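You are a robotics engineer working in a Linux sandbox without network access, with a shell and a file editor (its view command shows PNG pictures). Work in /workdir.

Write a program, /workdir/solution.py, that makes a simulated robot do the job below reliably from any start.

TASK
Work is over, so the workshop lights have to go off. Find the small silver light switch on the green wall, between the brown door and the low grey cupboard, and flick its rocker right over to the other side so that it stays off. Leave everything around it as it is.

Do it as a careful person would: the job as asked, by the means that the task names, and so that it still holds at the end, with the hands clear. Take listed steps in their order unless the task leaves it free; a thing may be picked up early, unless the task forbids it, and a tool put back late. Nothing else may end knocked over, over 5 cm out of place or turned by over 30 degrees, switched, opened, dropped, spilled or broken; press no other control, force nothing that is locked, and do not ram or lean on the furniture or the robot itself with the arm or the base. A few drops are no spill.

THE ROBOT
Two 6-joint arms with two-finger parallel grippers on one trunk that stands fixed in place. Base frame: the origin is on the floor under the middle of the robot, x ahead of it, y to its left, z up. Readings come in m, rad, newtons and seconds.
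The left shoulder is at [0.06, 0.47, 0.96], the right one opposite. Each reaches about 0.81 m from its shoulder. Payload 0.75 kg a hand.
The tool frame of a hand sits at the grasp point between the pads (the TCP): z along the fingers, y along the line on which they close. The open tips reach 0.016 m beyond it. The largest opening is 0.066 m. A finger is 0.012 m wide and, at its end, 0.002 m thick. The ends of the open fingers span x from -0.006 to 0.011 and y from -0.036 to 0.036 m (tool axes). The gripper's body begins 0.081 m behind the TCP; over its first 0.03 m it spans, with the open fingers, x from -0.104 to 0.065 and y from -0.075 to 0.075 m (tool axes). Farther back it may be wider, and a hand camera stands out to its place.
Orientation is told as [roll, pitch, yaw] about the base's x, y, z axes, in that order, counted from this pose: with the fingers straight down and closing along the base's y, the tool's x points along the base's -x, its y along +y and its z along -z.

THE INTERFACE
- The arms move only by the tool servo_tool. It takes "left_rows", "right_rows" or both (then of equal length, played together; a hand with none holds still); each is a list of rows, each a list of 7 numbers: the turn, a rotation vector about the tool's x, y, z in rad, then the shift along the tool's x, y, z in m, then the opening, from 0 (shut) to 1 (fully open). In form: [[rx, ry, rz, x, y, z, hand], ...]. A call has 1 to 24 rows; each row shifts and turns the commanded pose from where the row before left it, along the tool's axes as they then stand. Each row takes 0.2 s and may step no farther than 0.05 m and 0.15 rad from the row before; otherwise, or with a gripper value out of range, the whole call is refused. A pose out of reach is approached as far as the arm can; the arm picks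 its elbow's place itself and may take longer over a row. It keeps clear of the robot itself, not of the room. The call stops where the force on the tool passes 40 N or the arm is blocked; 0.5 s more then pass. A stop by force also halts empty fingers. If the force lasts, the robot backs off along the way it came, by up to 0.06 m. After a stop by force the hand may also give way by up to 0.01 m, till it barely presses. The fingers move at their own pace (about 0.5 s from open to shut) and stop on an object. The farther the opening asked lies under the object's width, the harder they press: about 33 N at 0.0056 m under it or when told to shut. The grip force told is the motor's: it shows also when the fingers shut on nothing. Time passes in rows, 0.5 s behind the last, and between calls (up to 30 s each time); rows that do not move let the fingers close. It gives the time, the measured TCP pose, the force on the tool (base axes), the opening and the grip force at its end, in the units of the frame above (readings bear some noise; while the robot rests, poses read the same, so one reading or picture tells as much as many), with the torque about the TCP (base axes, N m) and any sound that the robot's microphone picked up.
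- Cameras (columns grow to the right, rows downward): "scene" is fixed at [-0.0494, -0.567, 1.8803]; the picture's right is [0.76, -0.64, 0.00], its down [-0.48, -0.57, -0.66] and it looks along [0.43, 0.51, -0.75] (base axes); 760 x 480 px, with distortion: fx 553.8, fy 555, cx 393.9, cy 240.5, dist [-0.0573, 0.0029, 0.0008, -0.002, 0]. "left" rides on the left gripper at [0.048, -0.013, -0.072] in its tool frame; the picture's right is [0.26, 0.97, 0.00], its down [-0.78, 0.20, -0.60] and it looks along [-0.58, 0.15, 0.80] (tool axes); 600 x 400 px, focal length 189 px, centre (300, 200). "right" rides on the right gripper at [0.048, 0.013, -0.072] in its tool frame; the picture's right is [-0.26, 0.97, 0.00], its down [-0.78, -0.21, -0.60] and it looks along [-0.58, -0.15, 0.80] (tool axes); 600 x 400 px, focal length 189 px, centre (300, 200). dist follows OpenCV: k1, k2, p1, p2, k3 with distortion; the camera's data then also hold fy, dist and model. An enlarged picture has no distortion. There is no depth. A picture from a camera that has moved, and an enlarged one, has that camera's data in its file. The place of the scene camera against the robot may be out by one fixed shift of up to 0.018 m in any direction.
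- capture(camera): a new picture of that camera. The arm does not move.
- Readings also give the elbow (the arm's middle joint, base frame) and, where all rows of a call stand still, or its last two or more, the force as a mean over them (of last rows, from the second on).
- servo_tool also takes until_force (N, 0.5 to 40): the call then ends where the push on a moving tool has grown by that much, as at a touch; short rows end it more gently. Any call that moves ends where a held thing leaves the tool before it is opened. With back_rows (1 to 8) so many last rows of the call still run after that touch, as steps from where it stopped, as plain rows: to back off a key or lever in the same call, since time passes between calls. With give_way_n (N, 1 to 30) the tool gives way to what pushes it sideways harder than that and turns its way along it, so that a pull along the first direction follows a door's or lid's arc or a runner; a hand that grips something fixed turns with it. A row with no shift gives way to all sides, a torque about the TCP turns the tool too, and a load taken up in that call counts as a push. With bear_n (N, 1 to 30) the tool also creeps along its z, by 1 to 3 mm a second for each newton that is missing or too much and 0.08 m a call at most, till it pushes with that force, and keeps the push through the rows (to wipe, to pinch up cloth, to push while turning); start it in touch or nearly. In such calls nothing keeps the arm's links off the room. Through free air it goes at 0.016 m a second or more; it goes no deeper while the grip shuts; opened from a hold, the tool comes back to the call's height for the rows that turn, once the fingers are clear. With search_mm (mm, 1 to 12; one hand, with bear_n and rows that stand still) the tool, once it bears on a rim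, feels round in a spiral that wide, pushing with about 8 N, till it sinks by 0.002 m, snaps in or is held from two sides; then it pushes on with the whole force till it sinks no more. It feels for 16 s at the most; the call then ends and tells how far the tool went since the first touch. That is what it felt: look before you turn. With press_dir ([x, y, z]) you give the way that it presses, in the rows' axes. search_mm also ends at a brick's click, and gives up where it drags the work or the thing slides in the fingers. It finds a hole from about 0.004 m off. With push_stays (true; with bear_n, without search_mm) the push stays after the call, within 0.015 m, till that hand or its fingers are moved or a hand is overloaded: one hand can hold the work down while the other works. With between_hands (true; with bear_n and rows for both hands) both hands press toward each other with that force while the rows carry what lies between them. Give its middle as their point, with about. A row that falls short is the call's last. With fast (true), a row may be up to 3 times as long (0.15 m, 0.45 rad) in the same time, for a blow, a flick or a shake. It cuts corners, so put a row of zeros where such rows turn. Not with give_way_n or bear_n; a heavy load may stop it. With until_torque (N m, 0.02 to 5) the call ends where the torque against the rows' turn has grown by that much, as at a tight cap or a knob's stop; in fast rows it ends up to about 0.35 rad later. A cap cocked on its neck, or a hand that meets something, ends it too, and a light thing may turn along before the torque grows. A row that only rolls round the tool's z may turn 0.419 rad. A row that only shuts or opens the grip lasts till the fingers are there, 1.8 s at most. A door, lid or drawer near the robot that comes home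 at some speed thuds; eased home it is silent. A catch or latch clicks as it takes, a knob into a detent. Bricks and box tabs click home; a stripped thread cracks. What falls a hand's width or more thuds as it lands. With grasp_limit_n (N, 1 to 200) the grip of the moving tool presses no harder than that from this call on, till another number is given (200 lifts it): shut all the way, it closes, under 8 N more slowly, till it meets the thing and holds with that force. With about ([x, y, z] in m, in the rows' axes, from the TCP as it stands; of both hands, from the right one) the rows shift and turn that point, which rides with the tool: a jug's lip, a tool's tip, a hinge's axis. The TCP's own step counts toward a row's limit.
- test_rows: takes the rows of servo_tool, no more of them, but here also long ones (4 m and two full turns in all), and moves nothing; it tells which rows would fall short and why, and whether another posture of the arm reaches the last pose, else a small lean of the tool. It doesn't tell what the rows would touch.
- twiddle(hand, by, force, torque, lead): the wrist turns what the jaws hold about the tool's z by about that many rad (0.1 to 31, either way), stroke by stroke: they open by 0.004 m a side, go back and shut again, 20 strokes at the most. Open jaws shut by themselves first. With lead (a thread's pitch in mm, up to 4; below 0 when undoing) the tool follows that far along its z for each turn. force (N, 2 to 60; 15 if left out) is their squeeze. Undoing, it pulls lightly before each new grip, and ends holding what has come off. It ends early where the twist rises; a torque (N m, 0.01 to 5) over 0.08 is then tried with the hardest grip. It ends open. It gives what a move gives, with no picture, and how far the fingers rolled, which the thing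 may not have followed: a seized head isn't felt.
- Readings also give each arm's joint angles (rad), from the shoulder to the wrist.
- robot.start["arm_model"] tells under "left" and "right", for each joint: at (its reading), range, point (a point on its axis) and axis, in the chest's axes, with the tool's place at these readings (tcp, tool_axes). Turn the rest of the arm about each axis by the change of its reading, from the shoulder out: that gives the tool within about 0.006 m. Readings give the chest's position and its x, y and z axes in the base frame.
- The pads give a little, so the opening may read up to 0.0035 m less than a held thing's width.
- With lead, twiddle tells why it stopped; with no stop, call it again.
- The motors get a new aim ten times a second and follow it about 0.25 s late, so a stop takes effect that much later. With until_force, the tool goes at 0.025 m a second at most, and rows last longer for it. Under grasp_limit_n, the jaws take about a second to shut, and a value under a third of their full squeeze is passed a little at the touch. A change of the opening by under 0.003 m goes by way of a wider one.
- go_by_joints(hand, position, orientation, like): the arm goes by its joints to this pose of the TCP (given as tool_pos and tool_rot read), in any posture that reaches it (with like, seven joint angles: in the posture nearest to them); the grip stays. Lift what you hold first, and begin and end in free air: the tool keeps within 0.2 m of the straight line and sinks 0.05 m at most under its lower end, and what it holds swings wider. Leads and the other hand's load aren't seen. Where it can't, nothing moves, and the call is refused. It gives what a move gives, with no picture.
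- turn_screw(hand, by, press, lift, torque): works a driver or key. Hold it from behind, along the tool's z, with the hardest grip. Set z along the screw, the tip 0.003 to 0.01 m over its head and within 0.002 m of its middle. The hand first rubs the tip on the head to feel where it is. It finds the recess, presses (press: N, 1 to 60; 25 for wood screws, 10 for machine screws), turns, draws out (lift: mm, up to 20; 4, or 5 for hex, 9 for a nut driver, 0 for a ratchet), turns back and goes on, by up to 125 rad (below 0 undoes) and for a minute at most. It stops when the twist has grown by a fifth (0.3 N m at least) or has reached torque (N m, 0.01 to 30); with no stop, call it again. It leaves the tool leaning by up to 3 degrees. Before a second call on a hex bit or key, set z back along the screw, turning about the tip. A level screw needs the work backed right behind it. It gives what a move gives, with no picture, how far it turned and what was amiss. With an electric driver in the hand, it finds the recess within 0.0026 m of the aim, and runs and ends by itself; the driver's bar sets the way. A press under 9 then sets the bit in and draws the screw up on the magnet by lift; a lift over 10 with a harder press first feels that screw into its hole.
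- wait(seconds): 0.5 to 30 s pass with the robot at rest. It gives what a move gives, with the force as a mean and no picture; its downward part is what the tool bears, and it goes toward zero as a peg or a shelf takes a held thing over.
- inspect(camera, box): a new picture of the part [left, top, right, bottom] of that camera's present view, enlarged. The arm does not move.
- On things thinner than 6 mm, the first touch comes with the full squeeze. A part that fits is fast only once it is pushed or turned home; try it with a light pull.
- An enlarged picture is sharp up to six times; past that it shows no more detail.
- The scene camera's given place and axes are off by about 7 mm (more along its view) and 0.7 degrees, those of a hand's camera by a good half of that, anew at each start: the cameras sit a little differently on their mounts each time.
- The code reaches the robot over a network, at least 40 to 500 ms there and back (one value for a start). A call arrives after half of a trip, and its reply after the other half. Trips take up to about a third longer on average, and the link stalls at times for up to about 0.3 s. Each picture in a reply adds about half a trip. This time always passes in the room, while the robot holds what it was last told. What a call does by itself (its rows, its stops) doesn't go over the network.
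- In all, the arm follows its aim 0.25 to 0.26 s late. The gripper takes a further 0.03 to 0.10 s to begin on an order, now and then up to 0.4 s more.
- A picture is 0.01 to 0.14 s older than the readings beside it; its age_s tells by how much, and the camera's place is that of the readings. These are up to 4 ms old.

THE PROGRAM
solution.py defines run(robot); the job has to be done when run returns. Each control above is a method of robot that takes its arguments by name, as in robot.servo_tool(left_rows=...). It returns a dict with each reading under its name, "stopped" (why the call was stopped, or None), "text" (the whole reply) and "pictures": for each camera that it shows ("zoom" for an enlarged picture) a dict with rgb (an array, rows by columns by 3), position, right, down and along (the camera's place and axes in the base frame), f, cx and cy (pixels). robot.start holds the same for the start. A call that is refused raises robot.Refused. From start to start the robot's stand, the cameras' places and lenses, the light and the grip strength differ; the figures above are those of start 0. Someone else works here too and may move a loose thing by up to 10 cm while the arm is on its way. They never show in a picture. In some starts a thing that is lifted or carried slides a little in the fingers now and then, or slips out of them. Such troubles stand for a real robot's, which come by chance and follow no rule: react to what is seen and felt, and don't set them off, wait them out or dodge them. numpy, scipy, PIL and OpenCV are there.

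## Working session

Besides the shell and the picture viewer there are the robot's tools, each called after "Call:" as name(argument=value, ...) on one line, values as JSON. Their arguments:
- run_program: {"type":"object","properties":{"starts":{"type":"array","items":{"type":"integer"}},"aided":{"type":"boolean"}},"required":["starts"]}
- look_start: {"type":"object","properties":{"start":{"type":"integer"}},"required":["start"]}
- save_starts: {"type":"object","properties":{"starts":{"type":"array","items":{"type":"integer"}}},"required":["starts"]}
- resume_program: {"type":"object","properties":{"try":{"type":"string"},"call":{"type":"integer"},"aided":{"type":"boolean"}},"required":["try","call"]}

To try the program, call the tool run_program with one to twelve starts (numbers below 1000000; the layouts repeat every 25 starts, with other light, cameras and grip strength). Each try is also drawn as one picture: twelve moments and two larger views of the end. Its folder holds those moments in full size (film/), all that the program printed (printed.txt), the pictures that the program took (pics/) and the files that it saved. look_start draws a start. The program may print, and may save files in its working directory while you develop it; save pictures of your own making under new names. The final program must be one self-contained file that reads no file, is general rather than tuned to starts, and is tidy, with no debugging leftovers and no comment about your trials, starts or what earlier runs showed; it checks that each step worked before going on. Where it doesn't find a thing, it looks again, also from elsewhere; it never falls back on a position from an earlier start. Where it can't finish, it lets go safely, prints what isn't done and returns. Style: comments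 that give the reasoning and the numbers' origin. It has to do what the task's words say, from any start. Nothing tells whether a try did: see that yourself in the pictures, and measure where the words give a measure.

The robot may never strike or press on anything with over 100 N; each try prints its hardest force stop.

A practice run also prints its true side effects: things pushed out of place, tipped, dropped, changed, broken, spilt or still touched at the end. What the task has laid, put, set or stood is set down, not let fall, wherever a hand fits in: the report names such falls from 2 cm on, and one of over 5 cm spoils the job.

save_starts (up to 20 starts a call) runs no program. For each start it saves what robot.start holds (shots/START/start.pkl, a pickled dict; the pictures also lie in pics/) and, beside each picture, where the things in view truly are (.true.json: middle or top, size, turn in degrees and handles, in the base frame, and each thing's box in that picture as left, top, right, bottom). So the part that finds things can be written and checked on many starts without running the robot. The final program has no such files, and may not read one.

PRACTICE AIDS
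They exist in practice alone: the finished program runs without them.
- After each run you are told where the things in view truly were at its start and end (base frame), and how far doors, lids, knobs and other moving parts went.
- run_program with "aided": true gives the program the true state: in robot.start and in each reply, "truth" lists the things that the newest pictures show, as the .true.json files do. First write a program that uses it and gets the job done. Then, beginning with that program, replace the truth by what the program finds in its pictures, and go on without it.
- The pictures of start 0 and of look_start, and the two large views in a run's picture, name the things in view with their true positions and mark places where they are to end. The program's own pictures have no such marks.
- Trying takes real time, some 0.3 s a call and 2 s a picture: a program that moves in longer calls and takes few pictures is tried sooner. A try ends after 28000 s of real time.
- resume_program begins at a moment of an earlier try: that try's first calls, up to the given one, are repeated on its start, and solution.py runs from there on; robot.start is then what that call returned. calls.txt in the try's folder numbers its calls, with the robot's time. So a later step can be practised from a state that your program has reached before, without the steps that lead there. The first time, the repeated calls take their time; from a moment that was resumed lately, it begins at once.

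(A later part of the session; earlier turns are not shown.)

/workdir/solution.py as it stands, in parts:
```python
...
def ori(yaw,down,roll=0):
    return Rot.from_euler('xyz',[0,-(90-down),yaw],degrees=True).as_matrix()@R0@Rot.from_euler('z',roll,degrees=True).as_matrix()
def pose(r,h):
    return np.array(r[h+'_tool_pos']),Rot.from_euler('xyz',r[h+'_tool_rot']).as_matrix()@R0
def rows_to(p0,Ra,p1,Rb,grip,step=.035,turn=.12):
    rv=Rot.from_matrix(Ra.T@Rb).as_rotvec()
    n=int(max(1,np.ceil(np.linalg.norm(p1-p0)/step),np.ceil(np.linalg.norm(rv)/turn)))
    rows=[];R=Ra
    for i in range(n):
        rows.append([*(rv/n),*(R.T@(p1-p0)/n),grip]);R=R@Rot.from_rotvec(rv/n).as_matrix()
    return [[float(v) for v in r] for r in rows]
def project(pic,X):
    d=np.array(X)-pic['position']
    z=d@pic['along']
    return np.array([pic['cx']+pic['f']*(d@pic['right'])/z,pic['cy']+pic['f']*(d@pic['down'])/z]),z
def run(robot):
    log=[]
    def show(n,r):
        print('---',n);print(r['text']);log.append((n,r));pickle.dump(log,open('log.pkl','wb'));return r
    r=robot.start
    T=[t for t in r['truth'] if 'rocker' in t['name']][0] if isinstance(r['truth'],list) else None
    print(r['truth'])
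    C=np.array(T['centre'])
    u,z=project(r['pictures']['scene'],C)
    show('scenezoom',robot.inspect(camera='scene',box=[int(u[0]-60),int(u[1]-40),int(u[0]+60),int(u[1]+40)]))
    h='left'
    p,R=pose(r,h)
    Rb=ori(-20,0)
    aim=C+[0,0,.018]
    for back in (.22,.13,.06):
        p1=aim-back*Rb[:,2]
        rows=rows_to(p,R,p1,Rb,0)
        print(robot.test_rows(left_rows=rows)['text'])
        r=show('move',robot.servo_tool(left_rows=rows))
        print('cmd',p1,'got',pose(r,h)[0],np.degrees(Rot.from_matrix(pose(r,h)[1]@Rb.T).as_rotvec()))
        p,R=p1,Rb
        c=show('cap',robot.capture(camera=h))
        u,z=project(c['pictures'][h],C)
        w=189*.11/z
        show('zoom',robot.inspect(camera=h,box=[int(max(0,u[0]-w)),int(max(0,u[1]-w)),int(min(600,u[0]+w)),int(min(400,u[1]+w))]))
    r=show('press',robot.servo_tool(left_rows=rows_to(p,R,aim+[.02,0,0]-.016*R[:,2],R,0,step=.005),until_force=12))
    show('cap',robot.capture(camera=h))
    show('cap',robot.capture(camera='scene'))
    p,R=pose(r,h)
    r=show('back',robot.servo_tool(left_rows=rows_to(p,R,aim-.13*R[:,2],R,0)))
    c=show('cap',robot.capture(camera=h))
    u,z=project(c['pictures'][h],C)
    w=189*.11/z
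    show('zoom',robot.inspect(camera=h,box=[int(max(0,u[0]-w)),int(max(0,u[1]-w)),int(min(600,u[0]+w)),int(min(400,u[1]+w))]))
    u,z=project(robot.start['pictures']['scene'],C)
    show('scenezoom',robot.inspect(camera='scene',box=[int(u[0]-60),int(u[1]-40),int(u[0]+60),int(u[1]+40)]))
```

View /workdir/dev/a.png

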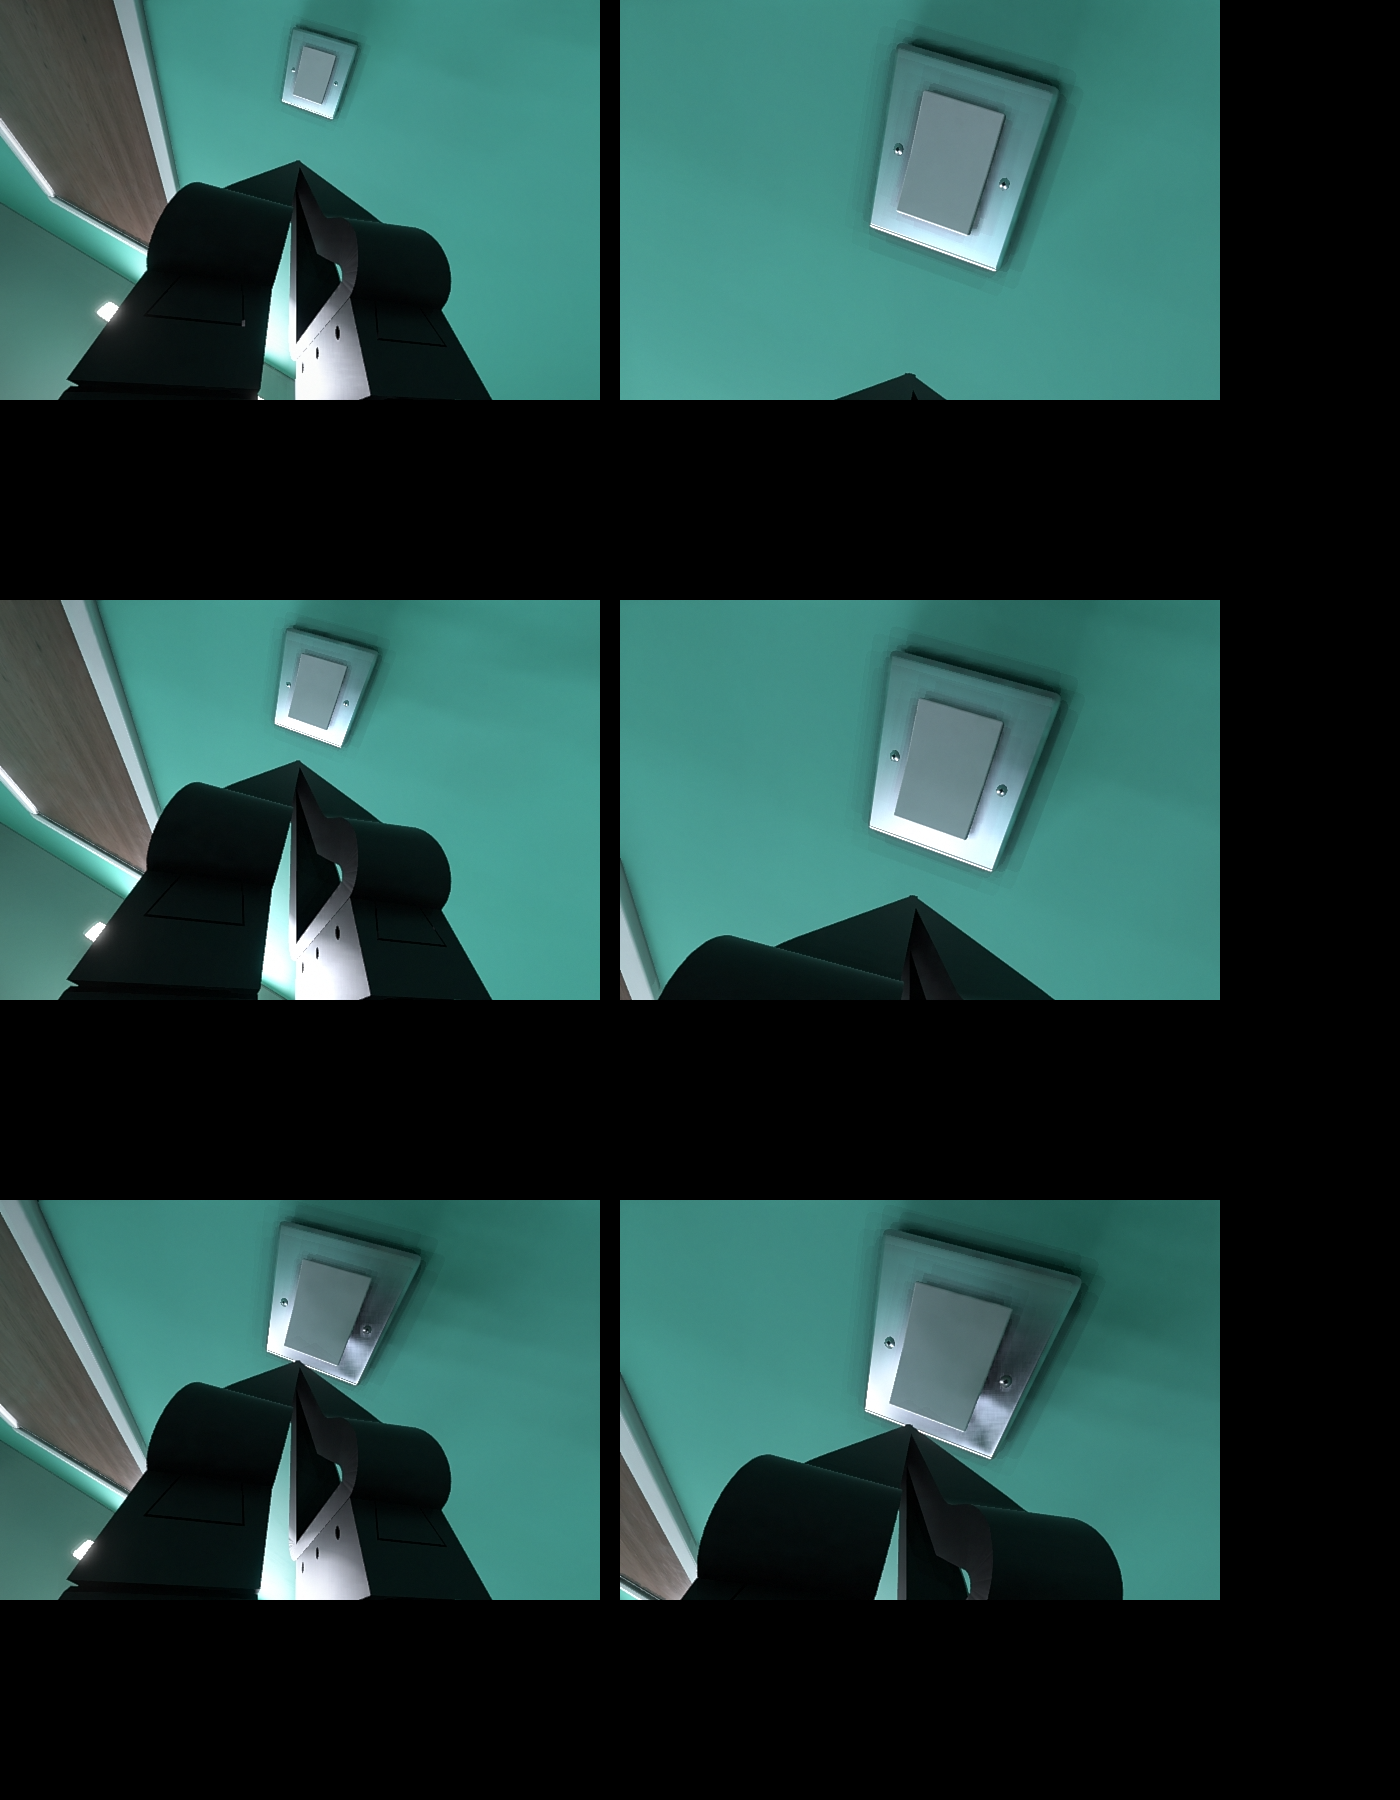

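View /workdir/runs/004_start0/pics/001_zoom.png

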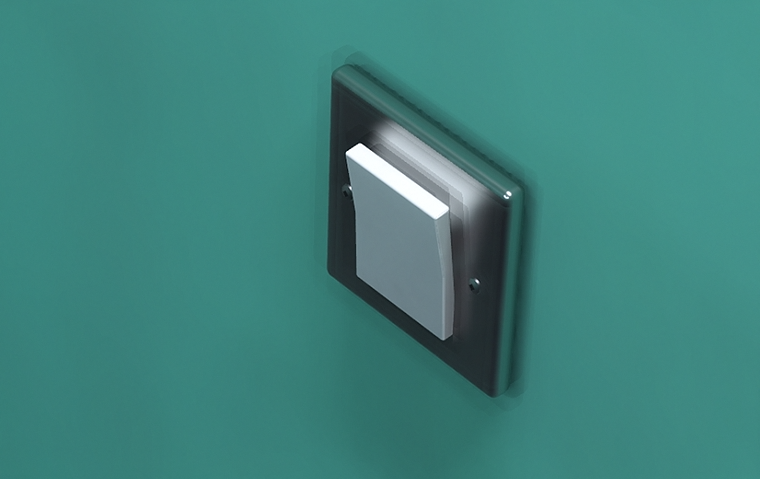

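```bash
cd /workdir; python3 - <<'E'
import pickle, numpy as np, json, os
for i in sorted(map(int,os.listdir('shots')))[::3]:
    s=pickle.load(open(f'shots/{i}/start.pkl','rb'))
    for h in ('left','right'):
        p=s['pictures'][h]
        print(i,h,p['position'],p['along'],p['f'],p['cx'],p['cy'],p.get('dist'),p['rgb'].shape,end=' | ')
    print()
log=pickle.load(open('runs/004_start0/log.pkl','rb'))
for n,r in log: print(n,[k for k in r if not k.startswith(('left','right'))], list(r.get('pictures',{})), r.get('stopped'), r.get('heard'))
pic=log[0][1]['pictures']['zoom']
print({k:v for k,v in pic.items() if k!='rgb'})
def ray(u,v): 
    return pic['along']+pic['right']*(u-pic['cx'])/pic['f']+pic['down']*(v-pic['cy'])/pic['f']
def onx(u,v,x):
    d=ray(u,v);return pic['position']+d*(x-pic['position'][0])/d[0]
def ony(u,v,y):
    d=ray(u,v);return pic['position']+d*(y-pic['position'][1])/d[1]
P=np.array([onx(u,v,.541) for u,v in [(331,70),(511,203),(494,398),(328,272)]]);c=P.mean(0);print(c,(P-c)*1000)
for n,(u,v) in dict(tbl=(358,143),tfl=(346,153),kl=(356,207),bl=(357,276)).items(): print(n,(ony(u,v,c[1]+.02)-c)*1000)
for n,(u,v) in dict(tbr=(449,208),tfr=(437,220),kr=(442,272),br=(443,340),bbr=(452,334)).items(): print(n,(ony(u,v,c[1]-.02)-c)*1000)
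E
python3 - <<'E'
from PIL import Image
a=Image.open('/workdir/runs/004_start0/pics/001_zoom.png').crop((300,40,560,420)).resize((780,1140),Image.BICUBIC)
b=Image.open('/workdir/runs/004_start0/pics/014_zoom.png').crop((230,10,490,280)).resize((780,810),Image.BICUBIC)
s=Image.new('RGB',(1560,1140));s.paste(a,(0,0));s.paste(b,(780,0));s.save('/workdir/dev/a.png')
E
```

```text
0 left [0.2523 0.4569 1.2306] [ 0.5723  0.1542 -0.8054] 189.2 300.0 200.0 None (400, 600, 3) | 0 right [ 0.2524 -0.4571  1.231 ] [ 0.5722 -0.1535 -0.8057] 189.2 300.0 200.0 None (400, 600, 3) | 
3 left [0.2531 0.4567 1.2301] [ 0.5723  0.1545 -0.8054] 189.2 300.0 200.0 None (400, 600, 3) | 3 right [ 0.2527 -0.4579  1.2308] [ 0.5737 -0.1514 -0.8049] 189.2 300.0 200.0 None (400, 600, 3) | 
6 left [0.2526 0.4572 1.2307] [ 0.5717  0.1505 -0.8066] 189.2 300.0 200.0 None (400, 600, 3) | 6 right [ 0.2531 -0.4569  1.231 ] [ 0.5723 -0.1525 -0.8057] 189.2 300.0 200.0 None (400, 600, 3) | 
9 left [0.2523 0.4574 1.2302] [ 0.5693  0.1527 -0.8078] 189.2 300.0 200.0 None (400, 600, 3) | 9 right [ 0.252  -0.457   1.2309] [ 0.5735 -0.1511 -0.8052] 189.2 300.0 200.0 None (400, 600, 3) | 
12 left [0.2528 0.4568 1.2308] [ 0.5726  0.1538 -0.8054] 189.2 300.0 200.0 None (400, 600, 3) | 12 right [ 0.2532 -0.4575  1.2309] [ 0.5728 -0.1559 -0.8048] 189.2 300.0 200.0 None (400, 600, 3) | 
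15 left [0.2525 0.4565 1.2303] [ 0.5716  0.1546 -0.8058] 189.2 300.0 200.0 None (400, 600, 3) | 15 right [ 0.2521 -0.4578  1.2303] [ 0.5717 -0.1559 -0.8055] 189.2 300.0 200.0 None (400, 600, 3) | 
18 left [0.2527 0.4568 1.23  ] [ 0.5716  0.1541 -0.806 ] 189.2 300.0 200.0 None (400, 600, 3) | 18 right [ 0.2527 -0.4581  1.231 ] [ 0.5754 -0.1533 -0.8034] 189.2 300.0 200.0 None (400, 600, 3) | 
21 left [0.2527 0.458  1.2302] [ 0.5709  0.1505 -0.807 ] 189.2 300.0 200.0 None (400, 600, 3) | 21 right [ 0.2532 -0.4563  1.231 ] [ 0.5736 -0.1541 -0.8045] 189.2 300.0 200.0 None (400, 600, 3) | 
24 left [0.252  0.4575 1.2303] [ 0.5707  0.1533 -0.8068] 189.2 300.0 200.0 None (400, 600, 3) | 24 right [ 0.2523 -0.4576  1.2304] [ 0.5704 -0.1559 -0.8064] 189.2 300.0 200.0 None (400, 600, 3) | 
27 left [0.2524 0.4577 1.2303] [ 0.5723  0.1533 -0.8056] 189.2 300.0 200.0 None (400, 600, 3) | 27 right [ 0.2522 -0.4571  1.2306] [ 0.5724 -0.1539 -0.8055] 189.2 300.0 200.0 None (400, 600, 3) | 
130 left [0.2525 0.4571 1.2302] [ 0.5704  0.1533 -0.8069] 189.2 300.0 200.0 None (400, 600, 3) | 130 right [ 0.2518 -0.4571  1.2306] [ 0.5724 -0.1523 -0.8057] 189.2 300.0 200.0 None (400, 600, 3) | 
433 left [0.2506 0.456  1.2286] [ 0.5713  0.1545 -0.8061] 189.2 300.0 200.0 None (400, 600, 3) | 433 right [ 0.2527 -0.4576  1.2308] [ 0.5727 -0.1548 -0.805 ] 189.2 300.0 200.0 None (400, 600, 3) | 
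2736 left [0.2522 0.4568 1.2301] [ 0.5703  0.1535 -0.8069] 189.2 300.0 200.0 None (400, 600, 3) | 2736 right [ 0.2519 -0.4573  1.2311] [ 0.5732 -0.1519 -0.8051] 189.2 300.0 200.0 None (400, 600, 3) | 
50039 left [0.2519 0.4575 1.2306] [ 0.5707  0.1535 -0.8067] 189.2 300.0 200.0 None (400, 600, 3) | 50039 right [ 0.2521 -0.4578  1.2306] [ 0.5721 -0.1511 -0.8061] 189.2 300.0 200.0 None (400, 600, 3) | 
80342 left [0.2525 0.4579 1.2302] [ 0.5723  0.1502 -0.8062] 189.2 300.0 200.0 None (400, 600, 3) | 80342 right [ 0.2525 -0.4567  1.2306] [ 0.573  -0.1508 -0.8056] 189.2 300.0 200.0 None (400, 600, 3) | 
scenezoom ['stopped', 'text', '5.94 times; it has an f, cx and cy of its own', 'truth', 'pictures'] ['zoom'] None None
move ['stopped', 'text', 'time', 'chest position', 'chest axes', 'truth', 'pictures'] [] None None
cap ['stopped', 'text', 'taken', 'truth', 'pictures'] ['left'] None None
zoom ['stopped', 'text', '2.48 times; it has an f, cx and cy of its own', 'truth', 'pictures'] ['zoom'] None None
move ['stopped', 'text', 'time', 'chest position', 'chest axes', 'truth', 'pictures'] [] None None
cap ['stopped', 'text', 'taken', 'truth', 'pictures'] ['left'] None None
zoom ['stopped', 'text', '1.84 times; it has an f, cx and cy of its own', 'truth', 'pictures'] ['zoom'] None None
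move ['stopped', 'text', 'time', 'chest position', 'chest axes', 'truth', 'pictures'] [] None None
cap ['stopped', 'text', 'taken', 'truth', 'pictures'] ['left'] None None
zoom ['stopped', 'text', '1.40 times; it has an f, cx and cy of its own', 'truth', 'pictures'] ['zoom'] None None
press ['stopped', 'text', 'time', 'chest position', 'chest axes', 'heard', 'stopped in row 12 (left hand)', 'truth', 'pictures'] [] stopped in row 12 (left hand): the force on the tool changed by as much as was asked; the commanded pose now lies on the row's line, as far along as the tool got click
cap ['stopped', 'text', 'taken', 'truth', 'pictures'] ['left'] None None
cap ['stopped', 'text', 'taken', 'truth', 'pictures'] ['scene'] None None
back ['stopped', 'text', 'time', 'chest position', 'chest axes', 'truth', 'pictures'] [] None None
cap ['stopped', 'text', 'taken', 'truth', 'pictures'] ['left'] None None
zoom ['stopped', 'text', '1.79 times; it has an f, cx and cy of its own', 'truth', 'pictures'] ['zoom'] None None
scenezoom ['stopped', 'text', '5.94 times; it has an f, cx and cy of its own', 'truth', 'pictures'] ['zoom'] None None
{'position': array([-0.0494, -0.567 ,  1.8803]), 'right': array([ 0.7644, -0.6447,  0.    ]), 'down': array([-0.4826, -0.5722, -0.6631]), 'along': array([ 0.4275,  0.5069, -0.7485]), 'f': 3290.7, 'cx': 229.4, 'cy': 790.2, 'age_s': 0.121}
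[0.541      0.03980132 1.19828016] [[  0.          42.46025425  42.14547023]
 [  0.         -42.09067639  39.46993976]
 [  0.         -41.49233124 -41.25007561]
 [  0.          41.12275339 -40.36533438]]
tbl [-7.85209549 20.         30.07069853]
tfl [-12.9340896   20.          28.61831117]
kl [-7.71442729 20.          4.22121791]
bl [ -6.12499964  20.         -25.49993947]
tbr [ -4.86350757 -20.          26.61240487]
tfr [ -9.85699798 -20.          24.40916646]
kr [ -6.21162293 -20.           1.47068201]
br [ -3.8073242  -20.         -28.38357374]
bbr [  0.18341497 -20.         -28.01863359]
```

View /workdir/dev/a.png

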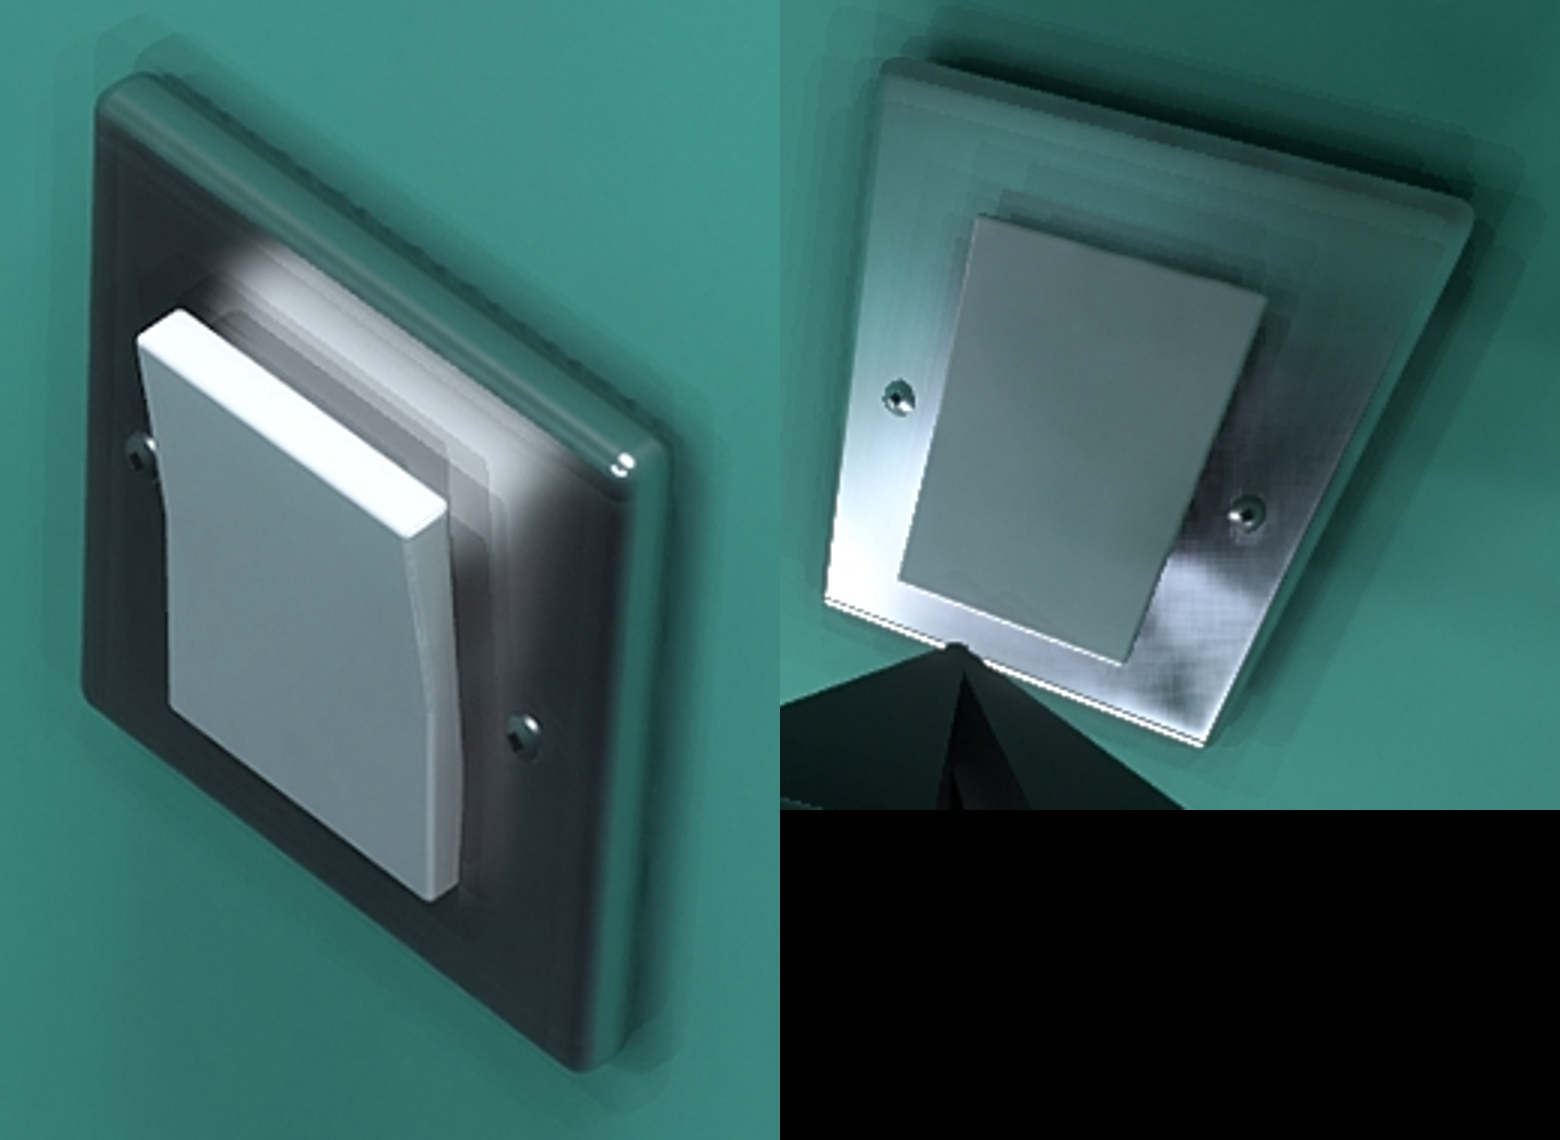

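```bash
cd /workdir; python3 - <<'E'
src=open('solution.py').read()
head=src[:src.index('def run(robot):')]
open('dev/head.py','w').write(head)
open('solution.py','w').write(head+'''
def run(robot):
    log=[]
    def show(n,r):
        log.append((n,r));return r
    r=robot.start
    log.append(('start',r))
    T=[t for t in r['truth'] if 'rocker' in t['name']][0]
    C=np.array(T['centre'])
    u,z=project(r['pictures']['scene'],C)
    show('scenezoom',robot.inspect(camera='scene',box=[int(u[0]-76),int(u[1]-48),int(u[0]+76),int(u[1]+48)]))
    h='left' if int(r['pictures']['scene']['position'][2]*1e4)%2 else 'right'
    key=h+'_rows'
    p,R=pose(r,h)
    Rb=ori(-20 if h=='left' else 20,0)
    aim=C+[0,0,.018]
    for back in (.24,.13,.07,.05):
        p1=aim-back*Rb[:,2]
        rows=rows_to(p,R,p1,Rb,0)
        r=show('move',robot.servo_tool(**{key:rows}))
        print(h,'cmd',p1,'got',pose(r,h)[0],np.degrees(Rot.from_matrix(pose(r,h)[1]@Rb.T).as_rotvec()))
        p,R=p1,Rb
        c=show('cap',robot.capture(camera=h))
        u,z=project(c['pictures'][h],C)
        w=189*.08/z
        show('zoom',robot.inspect(camera=h,box=[int(max(0,u[0]-1.5*w)),int(max(0,u[1]-w)),int(min(600,u[0]+1.5*w)),int(min(400,u[1]+w))]))
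    p1=aim-.016*R[:,2]-[.012,0,0]
    r=robot.servo_tool(**{key:rows_to(p,R,p1,R,0,step=.005)});p=p1
    for i in range(14):
        p1=p+[.0025,0,0]
        r=robot.servo_tool(**{key:rows_to(p,R,p1,R,0)});p=p1
        q,Q=pose(r,h)
        print('cmd tip',((p+.016*R[:,2]-C)*1000).round(1),'read tip',((q+.016*Q[:,2]-C)*1000).round(1),r[h+'_wrist_force'],r.get('heard'),r['stopped'],[t['now'] for t in r['truth'] if 'rocker' in t['name']])
        if i in (2,4,6):
            show('touch',robot.capture(camera=h))
        if abs(r[h+'_wrist_force'][0])>18: break
    r=show('back',robot.servo_tool(**{key:rows_to(p,R,aim-.13*R[:,2],R,0)}))
    pickle.dump(log,open('log.pkl','wb'))
''')
E
```

```text
(no output)
```

Call:
run_program(starts=[1,2,3,7,11,19,29,332], aided=true)

```text
start 1: the program ran to its end; ended at 19 s after 22 calls; force stops 0; side effects: none; picture: runs/005_start1/film.png
truly, at the start (base frame, m): light switch rocker middle [0.585, 0.0, 1.193], turned to 7.0 degrees (shut -7.0, open 7.0)
truly, at the end (base frame, m): light switch rocker middle [0.585, 0.0, 1.193], turned to -7.0 degrees (shut -7.0, open 7.0)
truly, parts that move: light switch rocker turns from -7 (shut) to 7 (open) degrees: 7 at the start, -7 to 7 on the way, -7 at the end
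left cmd [0.35947377 0.08208483 1.211     ] got [0.3573 0.0847 1.2066] [1.01126853 0.63016571 0.17565396]
left cmd [0.46283996 0.04446262 1.211     ] got [0.4594 0.0458 1.2068] [0.77983113 0.12926242 0.1756575 ]
left cmd [0.51922152 0.02394141 1.211     ] got [0.5161 0.0242 1.2057] [0.87906527 0.21536738 0.06106746]
left cmd [0.53801537 0.01710101 1.211     ] got [0.5358 0.0165 1.2061] [0.86602891 0.26293313 0.23295122]
cmd tip [-9.5  0.  18. ] read tip [-10.7  -1.4  11.2] [-17.0, 19.2, -6.1] None None [7.0]
cmd tip [-7.  0. 18.] read tip [-8.3 -0.8 11.9] [-16.9, 19.9, -5.9] None None [7.0]
cmd tip [-4.5  0.  18. ] read tip [-5.7 -1.7 11.5] [-15.9, 20.0, -5.6] None None [7.0]
cmd tip [-2.  0. 18.] read tip [-4.1 -1.4 11.6] [-17.9, 20.2, -6.5] None None [5.1]
cmd tip [ 0.5  0.  18. ] read tip [-2.9 -2.4 13.1] [-23.4, 23.0, -6.1] click None [-7.0]

start 2: the program ran to its end; ended at 17 s after 26 calls; force stops 0; side effects: none; picture: runs/005_start2/film.png
truly, at the start (base frame, m): light switch rocker middle [0.535, 0.0, 1.193], turned to 7.0 degrees (shut -7.0, open 7.0); door middle [0.572, -0.75, 0.999], turned to 0.0 degrees (shut 0.0, open 100.0)
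truly, at the end (base frame, m): light switch rocker middle [0.535, 0.0, 1.193], turned to -7.0 degrees (shut -7.0, open 7.0); door middle [0.572, -0.75, 0.999], turned to 0.0 degrees (shut 0.0, open 100.0)
truly, parts that move: light switch rocker turns from -7 (shut) to 7 (open) degrees: 7 at the start, -7 to 7 on the way, -7 at the end; door turns from 0 (shut) to 100 (open) degrees: 0 at the start, 0 to 0 on the way, 0 at the end
left cmd [0.30947377 0.08208483 1.211     ] got [0.3087 0.0841 1.2057] [0.78545111 0.08894747 0.11836263]
left cmd [0.41283996 0.04446262 1.211     ] got [0.4094 0.0474 1.2065] [ 0.49011215 -0.11746708  0.11836375]
left cmd [0.46922152 0.02394141 1.211     ] got [0.4671 0.0248 1.2058] [ 0.69102462 -0.24501374  0.17565789]
left cmd [0.48801537 0.01710101 1.211     ] got [0.486  0.0171 1.2053] [ 0.75546064 -0.23264599  0.06106776]
cmd tip [-9.5  0.  18. ] read tip [-11.4  -0.8  12.9] [-11.7, 15.0, -4.5] None None [7.0]
cmd tip [-7.  0. 18.] read tip [-8.8 -0.9 13.3] [-12.3, 16.2, -5.3] None None [7.0]
cmd tip [-4.5  0.  18. ] read tip [-6.5 -1.5 12.5] [-12.6, 15.0, -5.2] None None [7.0]
cmd tip [-2.  0. 18.] read tip [-4.4 -1.2 13. ] [-12.3, 16.3, -5.7] None None [7.0]
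cmd tip [ 0.5  0.  18. ] read tip [-2.8 -1.7 13.9] [-13.5, 16.9, -4.6] None None [5.1]
cmd tip [ 3.  0. 18.] read tip [-0.9 -1.4 13.9] [-15.1, 18.6, -5.1] click None [-7.0]
cmd tip [ 5.5  0.  18. ] read tip [-0.7 -2.6 14.5] [-17.2, 17.3, -5.8] None None [-7.0]
cmd tip [ 8.  0. 18.] read tip [-0.3 -4.5 15.9] [-23.4, 23.1, -5.7] None None [-7.0]

start 3: the program ran to its end; ended at 22 s after 27 calls; force stops 0; side effects: none; picture: runs/005_start3/film.png
truly, at the start (base frame, m): light switch rocker middle [0.535, 0.05, 1.193], turned to 7.0 degrees (shut -7.0, open 7.0); door middle [0.572, -0.7, 0.999], turned to 0.0 degrees (shut 0.0, open 100.0)
truly, at the end (base frame, m): light switch rocker middle [0.535, 0.05, 1.193], turned to -7.0 degrees (shut -7.0, open 7.0); door middle [0.572, -0.7, 0.999], turned to 0.0 degrees (shut 0.0, open 100.0)
truly, parts that move: light switch rocker turns from -7 (shut) to 7 (open) degrees: 7 at the start, -7 to 7 on the way, -7 at the end; door turns from 0 (shut) to 100 (open) degrees: 0 at the start, 0 to 0 on the way, 0 at the end
left cmd [0.30947377 0.13208483 1.211     ] got [0.308  0.1344 1.2112] [ 0.1029149  -0.00120793  0.17566024]
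left cmd [0.41283996 0.09446262 1.211     ] got [0.4097 0.0946 1.2073] [ 0.78721981 -0.07162633  0.1756575 ]
left cmd [0.46922152 0.07394141 1.211     ] got [0.4669 0.074  1.2074] [ 0.65895863 -0.15029009  0.11836314]
left cmd [0.48801537 0.06710101 1.211     ] got [0.4849 0.0665 1.208 ] [ 0.77773748 -0.14131289 -0.05352198]
cmd tip [-9.5  0.  18. ] read tip [-12.2  -1.1  14.8] [-11.5, 13.1, -5.0] None None [7.0]
cmd tip [-7.  0. 18.] read tip [-9.9 -1.1 14.9] [-11.5, 11.9, -4.2] None None [7.0]
cmd tip [-4.5  0.  18. ] read tip [-7.5 -0.3 15. ] [-12.1, 11.8, -3.9] None None [7.0]
cmd tip [-2.  0. 18.] read tip [-4.5 -0.5 15. ] [-12.5, 13.0, -5.5] None None [7.0]
cmd tip [ 0.5  0.  18. ] read tip [-2.4 -0.9 14.4] [-11.8, 13.1, -3.9] None None [7.0]
cmd tip [ 3.  0. 18.] read tip [-0.5 -0.9 14.5] [-12.8, 13.7, -4.7] None None [5.7]
cmd tip [ 5.5  0.  18. ] read tip [ 2.7 -1.1 14.8] [-11.6, 13.5, -4.5] click None [-7.0]
cmd tip [ 8.  0. 18.] read tip [ 2.9 -2.1 15.4] [-16.0, 15.3, -5.1] None None [-7.0]
cmd tip [10.5  0.  18. ] read tip [ 3.2 -3.4 16.3] [-22.0, 17.3, -6.4] None None [-7.0]

start 7: the program ran to its end; ended at 20 s after 28 calls; force stops 0; side effects: none; picture: runs/005_start7/film.png
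truly, at the start (base frame, m): light switch rocker middle [0.585, 0.0, 1.193], turned to 7.0 degrees (shut -7.0, open 7.0)
truly, at the end (base frame, m): light switch rocker middle [0.585, 0.0, 1.193], turned to -7.0 degrees (shut -7.0, open 7.0)
truly, parts that move: light switch rocker turns from -7 (shut) to 7 (open) degrees: 7 at the start, -7 to 7 on the way, -7 at the end
left cmd [0.35947377 0.08208483 1.211     ] got [0.358  0.0849 1.2058] [0.79779232 0.6349987  0.17565565]
left cmd [0.46283996 0.04446262 1.211     ] got [0.459  0.0444 1.2055] [ 0.67112117 -0.08006325 -0.16811244]
left cmd [0.51922152 0.02394141 1.211     ] got [0.5157 0.0232 1.2053] [ 0.90486835  0.01879085 -0.22540548]
left cmd [0.53801537 0.01710101 1.211     ] got [0.5348 0.0152 1.2052] [ 0.7871467   0.07243469 -0.33999633]
cmd tip [-9.5  0.  18. ] read tip [-11.4  -2.2  12.7] [-15.2, 17.4, -5.3] None None [7.0]
cmd tip [-7.  0. 18.] read tip [-8.9 -1.9 12.2] [-15.1, 17.9, -4.8] None None [7.0]
cmd tip [-4.5  0.  18. ] read tip [-6.8 -1.7 12. ] [-15.4, 18.6, -5.9] None None [7.0]
cmd tip [-2.  0. 18.] read tip [-3.8 -1.4 12.2] [-15.5, 17.7, -5.9] None None [7.0]
cmd tip [ 0.5  0.  18. ] read tip [-1.8 -1.7 12. ] [-15.8, 17.7, -5.9] None None [7.0]
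cmd tip [ 3.  0. 18.] read tip [ 0.7 -1.6 12.8] [-15.7, 17.7, -5.5] None None [7.0]
cmd tip [ 5.5  0.  18. ] read tip [ 3.3 -1.3 12.1] [-16.1, 17.5, -5.5] None None [7.0]
cmd tip [ 8.  0. 18.] read tip [ 6.  -1.9 12.4] [-16.0, 18.6, -4.9] None None [7.0]
cmd tip [10.5  0.  18. ] read tip [ 7.7 -2.3 11.8] [-16.9, 17.9, -5.3] None None [5.0]
cmd tip [13.  0. 18.] read tip [ 9.4 -2.7 12.6] [-20.2, 20.4, -6.4] click None [-7.0]

start 11: the program ran to its end; ended at 21 s after 31 calls; force stops 0; side effects: none; picture: runs/005_start11/film.png
truly, at the start (base frame, m): light switch rocker middle [0.535, 0.0, 1.193], turned to 7.0 degrees (shut -7.0, open 7.0); door middle [0.572, -0.75, 0.999], turned to 0.0 degrees (shut 0.0, open 100.0)
truly, at the end (base frame, m): light switch rocker middle [0.535, 0.0, 1.193], turned to -7.0 degrees (shut -7.0, open 7.0); door middle [0.572, -0.75, 0.999], turned to 0.0 degrees (shut 0.0, open 100.0)
truly, parts that move: light switch rocker turns from -7 (shut) to 7 (open) degrees: 7 at the start, -7 to 7 on the way, -7 at the end; door turns from 0 (shut) to 100 (open) degrees: 0 at the start, 0 to 0 on the way, 0 at the end
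left cmd [0.30947377 0.08208483 1.211     ] got [0.3081 0.0827 1.2045] [0.90457714 0.02964763 0.00377287]
left cmd [0.41283996 0.04446262 1.211     ] got [0.4103 0.0451 1.2059] [ 0.61751634  0.03632919 -0.11081753]
left cmd [0.46922152 0.02394141 1.211     ] got [0.4657 0.0231 1.2066] [ 0.77996326 -0.12846159 -0.11081685]
left cmd [0.48801537 0.01710101 1.211     ] got [0.4853 0.0159 1.2059] [ 0.78584607 -0.08539102 -0.22540659]
cmd tip [-9.5  0.  18. ] read tip [-11.2  -1.8  13.5] [-12.1, 16.5, -6.0] None None [7.0]
cmd tip [-7.  0. 18.] read tip [-8.9 -1.5 13.2] [-13.1, 16.9, -6.0] None None [7.0]
cmd tip [-4.5  0.  18. ] read tip [-6.5 -1.3 13.1] [-13.6, 17.0, -5.4] None None [7.0]
cmd tip [-2.  0. 18.] read tip [-4.4 -0.9 12.8] [-13.2, 16.0, -5.5] None None [7.0]
cmd tip [ 0.5  0.  18. ] read tip [-1.5 -0.8 12.8] [-12.8, 16.3, -6.2] None None [7.0]
cmd tip [ 3.  0. 18.] read tip [ 1.5 -0.3 11.8] [-13.3, 17.3, -6.2] None None [7.0]
cmd tip [ 5.5  0.  18. ] read tip [ 4.  -0.5 11.7] [-12.7, 17.4, -5.8] None None [7.0]
cmd tip [ 8.  0. 18.] read tip [ 6.2 -0.6 12.5] [-13.4, 17.4, -6.1] None None [7.0]
cmd tip [10.5  0.  18. ] read tip [ 8.5 -0.9 12.2] [-14.6, 18.0, -5.3] None None [6.6]
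cmd tip [13.  0. 18.] read tip [10.1 -1.4 12.9] [-14.1, 17.1, -6.0] None None [2.3]
cmd tip [15.5  0.  18. ] read tip [11.6 -1.7 12.8] [-16.5, 20.2, -5.9] click None [-7.0]
cmd tip [18.  0. 18.] read tip [12.  -2.9 13.8] [-17.8, 17.9, -4.9] None None [-7.0]
cmd tip [20.5  0.  18. ] read tip [12.2 -3.8 14.1] [-24.7, 22.7, -7.1] None None [-7.0]

start 19: the program ran to its end; ended at 14 s after 16 calls; force stops 0; side effects: none; picture: runs/005_start19/film.png
truly, at the start (base frame, m): light switch rocker middle [0.535, 0.0, 1.193], turned to 7.0 degrees (shut -7.0, open 7.0); door middle [0.572, -0.75, 0.999], turned to 0.0 degrees (shut 0.0, open 100.0)
truly, at the end (base frame, m): light switch rocker middle [0.535, 0.0, 1.193], turned to -7.0 degrees (shut -7.0, open 7.0)
truly, parts that move: light switch rocker turns from -7 (shut) to 7 (open) degrees: 7 at the start, -7 to 7 on the way, -7 at the end; door turns from 0 (shut) to 100 (open) degrees: 0 at the start, 0 to 0 on the way, 0 at the end
right cmd [ 0.30947377 -0.08208483  1.211     ] got [ 0.3071 -0.0828  1.2033] [-0.73747356  0.28456646  0.16811172]
right cmd [ 0.41283996 -0.04446262  1.211     ] got [ 0.4099 -0.0456  1.208 ] [-0.6099538  -0.10296834 -0.00377291]
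right cmd [ 0.46922152 -0.02394141  1.211     ] got [ 0.4658 -0.0244  1.2061] [-0.61509651 -0.06559271 -0.00377291]
right cmd [ 0.48801537 -0.01710101  1.211     ] got [ 0.485  -0.017   1.2062] [-0.61807079 -0.02519204  0.05352231]
cmd tip [-9.5  0.  18. ] read tip [-18.    3.3  18.5] [-23.9, -24.2, -6.4] None None [-7.0]

start 29: the program ran to its end; ended at 13 s after 20 calls; force stops 0; side effects: none; picture: runs/005_start29/film.png
truly, at the start (base frame, m): light switch rocker middle [0.585, 0.0, 1.193], turned to 7.0 degrees (shut -7.0, open 7.0)
truly, at the end (base frame, m): light switch rocker middle [0.585, 0.0, 1.193], turned to -7.0 degrees (shut -7.0, open 7.0)
truly, parts that move: light switch rocker turns from -7 (shut) to 7 (open) degrees: 7 at the start, -7 to 7 on the way, -7 at the end
left cmd [0.35947377 0.08208483 1.211     ] got [0.36   0.0846 1.2057] [0.70232179 0.36275195 0.00377289]
left cmd [0.46283996 0.04446262 1.211     ] got [0.4605 0.0448 1.207 ] [ 0.6180453  -0.0258101   0.06106814]
left cmd [0.51922152 0.02394141 1.211     ] got [0.5175 0.0232 1.2067] [0.6159244  0.05729969 0.00377291]
left cmd [0.53801537 0.01710101 1.211     ] got [0.5366 0.0156 1.2066] [0.60343552 0.13605765 0.00377291]
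cmd tip [-9.5  0.  18. ] read tip [-11.6  -1.7  12.4] [-15.3, 18.6, -5.7] None None [7.0]
cmd tip [-7.  0. 18.] read tip [-9.  -1.9 13.1] [-17.3, 18.9, -5.9] None None [5.6]
cmd tip [-4.5  0.  18. ] read tip [-6.9 -2.3 13.2] [-16.2, 18.7, -6.0] click None [-7.0]
cmd tip [-2.  0. 18.] read tip [-6.3 -3.1 14.1] [-21.9, 21.4, -5.1] None None [-7.0]

start 332: the program ran to its end; ended at 25 s after 28 calls; force stops 0; side effects: none; picture: runs/005_start332/film.png
truly, at the start (base frame, m): light switch rocker middle [0.585, 0.0, 1.193], turned to 7.0 degrees (shut -7.0, open 7.0)
truly, at the end (base frame, m): light switch rocker middle [0.585, 0.0, 1.193], turned to -7.0 degrees (shut -7.0, open 7.0)
truly, parts that move: light switch rocker turns from -7 (shut) to 7 (open) degrees: 7 at the start, -7 to 7 on the way, -7 at the end
left cmd [0.35947377 0.08208483 1.211     ] got [0.357  0.0827 1.2044] [ 0.87222118  0.40665024 -0.05352157]
left cmd [0.46283996 0.04446262 1.211     ] got [0.46   0.0436 1.2053] [0.7887885  0.05155223 0.06106776]
left cmd [0.51922152 0.02394141 1.211     ] got [0.517  0.0223 1.2053] [0.8952004  0.13324906 0.11836205]
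left cmd [0.53801537 0.01710101 1.211     ] got [0.5366 0.0143 1.2051] [0.88768788 0.17649261 0.17565664]
cmd tip [-9.5  0.  18. ] read tip [-11.8  -2.5  11.7] [-14.9, 18.1, -5.9] None None [7.0]
cmd tip [-7.  0. 18.] read tip [-9.1 -2.4 11.8] [-14.5, 15.1, -4.5] None None [7.0]
cmd tip [-4.5  0.  18. ] read tip [-6.8 -2.7 12. ] [-14.6, 17.2, -5.8] None None [7.0]
cmd tip [-2.  0. 18.] read tip [-4.  -1.9 11.3] [-15.7, 17.8, -5.5] None None [7.0]
cmd tip [ 0.5  0.  18. ] read tip [-1.  -2.  11.9] [-11.0, 13.4, -2.2] None None [7.0]
cmd tip [ 3.  0. 18.] read tip [ 0.8 -1.9 11.6] [-16.1, 17.5, -5.1] None None [7.0]
cmd tip [ 5.5  0.  18. ] read tip [ 3.8 -2.  11.6] [-15.8, 18.8, -5.6] None None [7.0]
cmd tip [ 8.  0. 18.] read tip [ 6.7 -2.2 11.7] [-16.1, 17.3, -5.1] None None [7.0]
cmd tip [10.5  0.  18. ] read tip [ 7.9 -2.4 12.1] [-17.3, 19.2, -5.0] None None [4.8]
cmd tip [13.  0. 18.] read tip [ 9.5 -2.9 12.2] [-20.2, 20.5, -5.3] click None [-7.0]
```

```bash
cd /workdir; python3 - <<'E'
import pickle, numpy as np
from PIL import Image
S=[1,2,3,7,11,19,29,332]
sheet=Image.new('RGB',(5*330,8*220))
for j,s in enumerate(S):
    log=pickle.load(open(f'runs/005_start{s}/log.pkl','rb'))
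    pics=[r['pictures']['zoom'] for n,r in log if n in('zoom','scenezoom')]
    for k,p in enumerate(pics):
        sheet.paste(Image.fromarray(p['rgb']).resize((330,220),Image.LANCZOS),(k*330,j*220))
sheet.save('dev/a.png')
E
```

```text
(no output)
```

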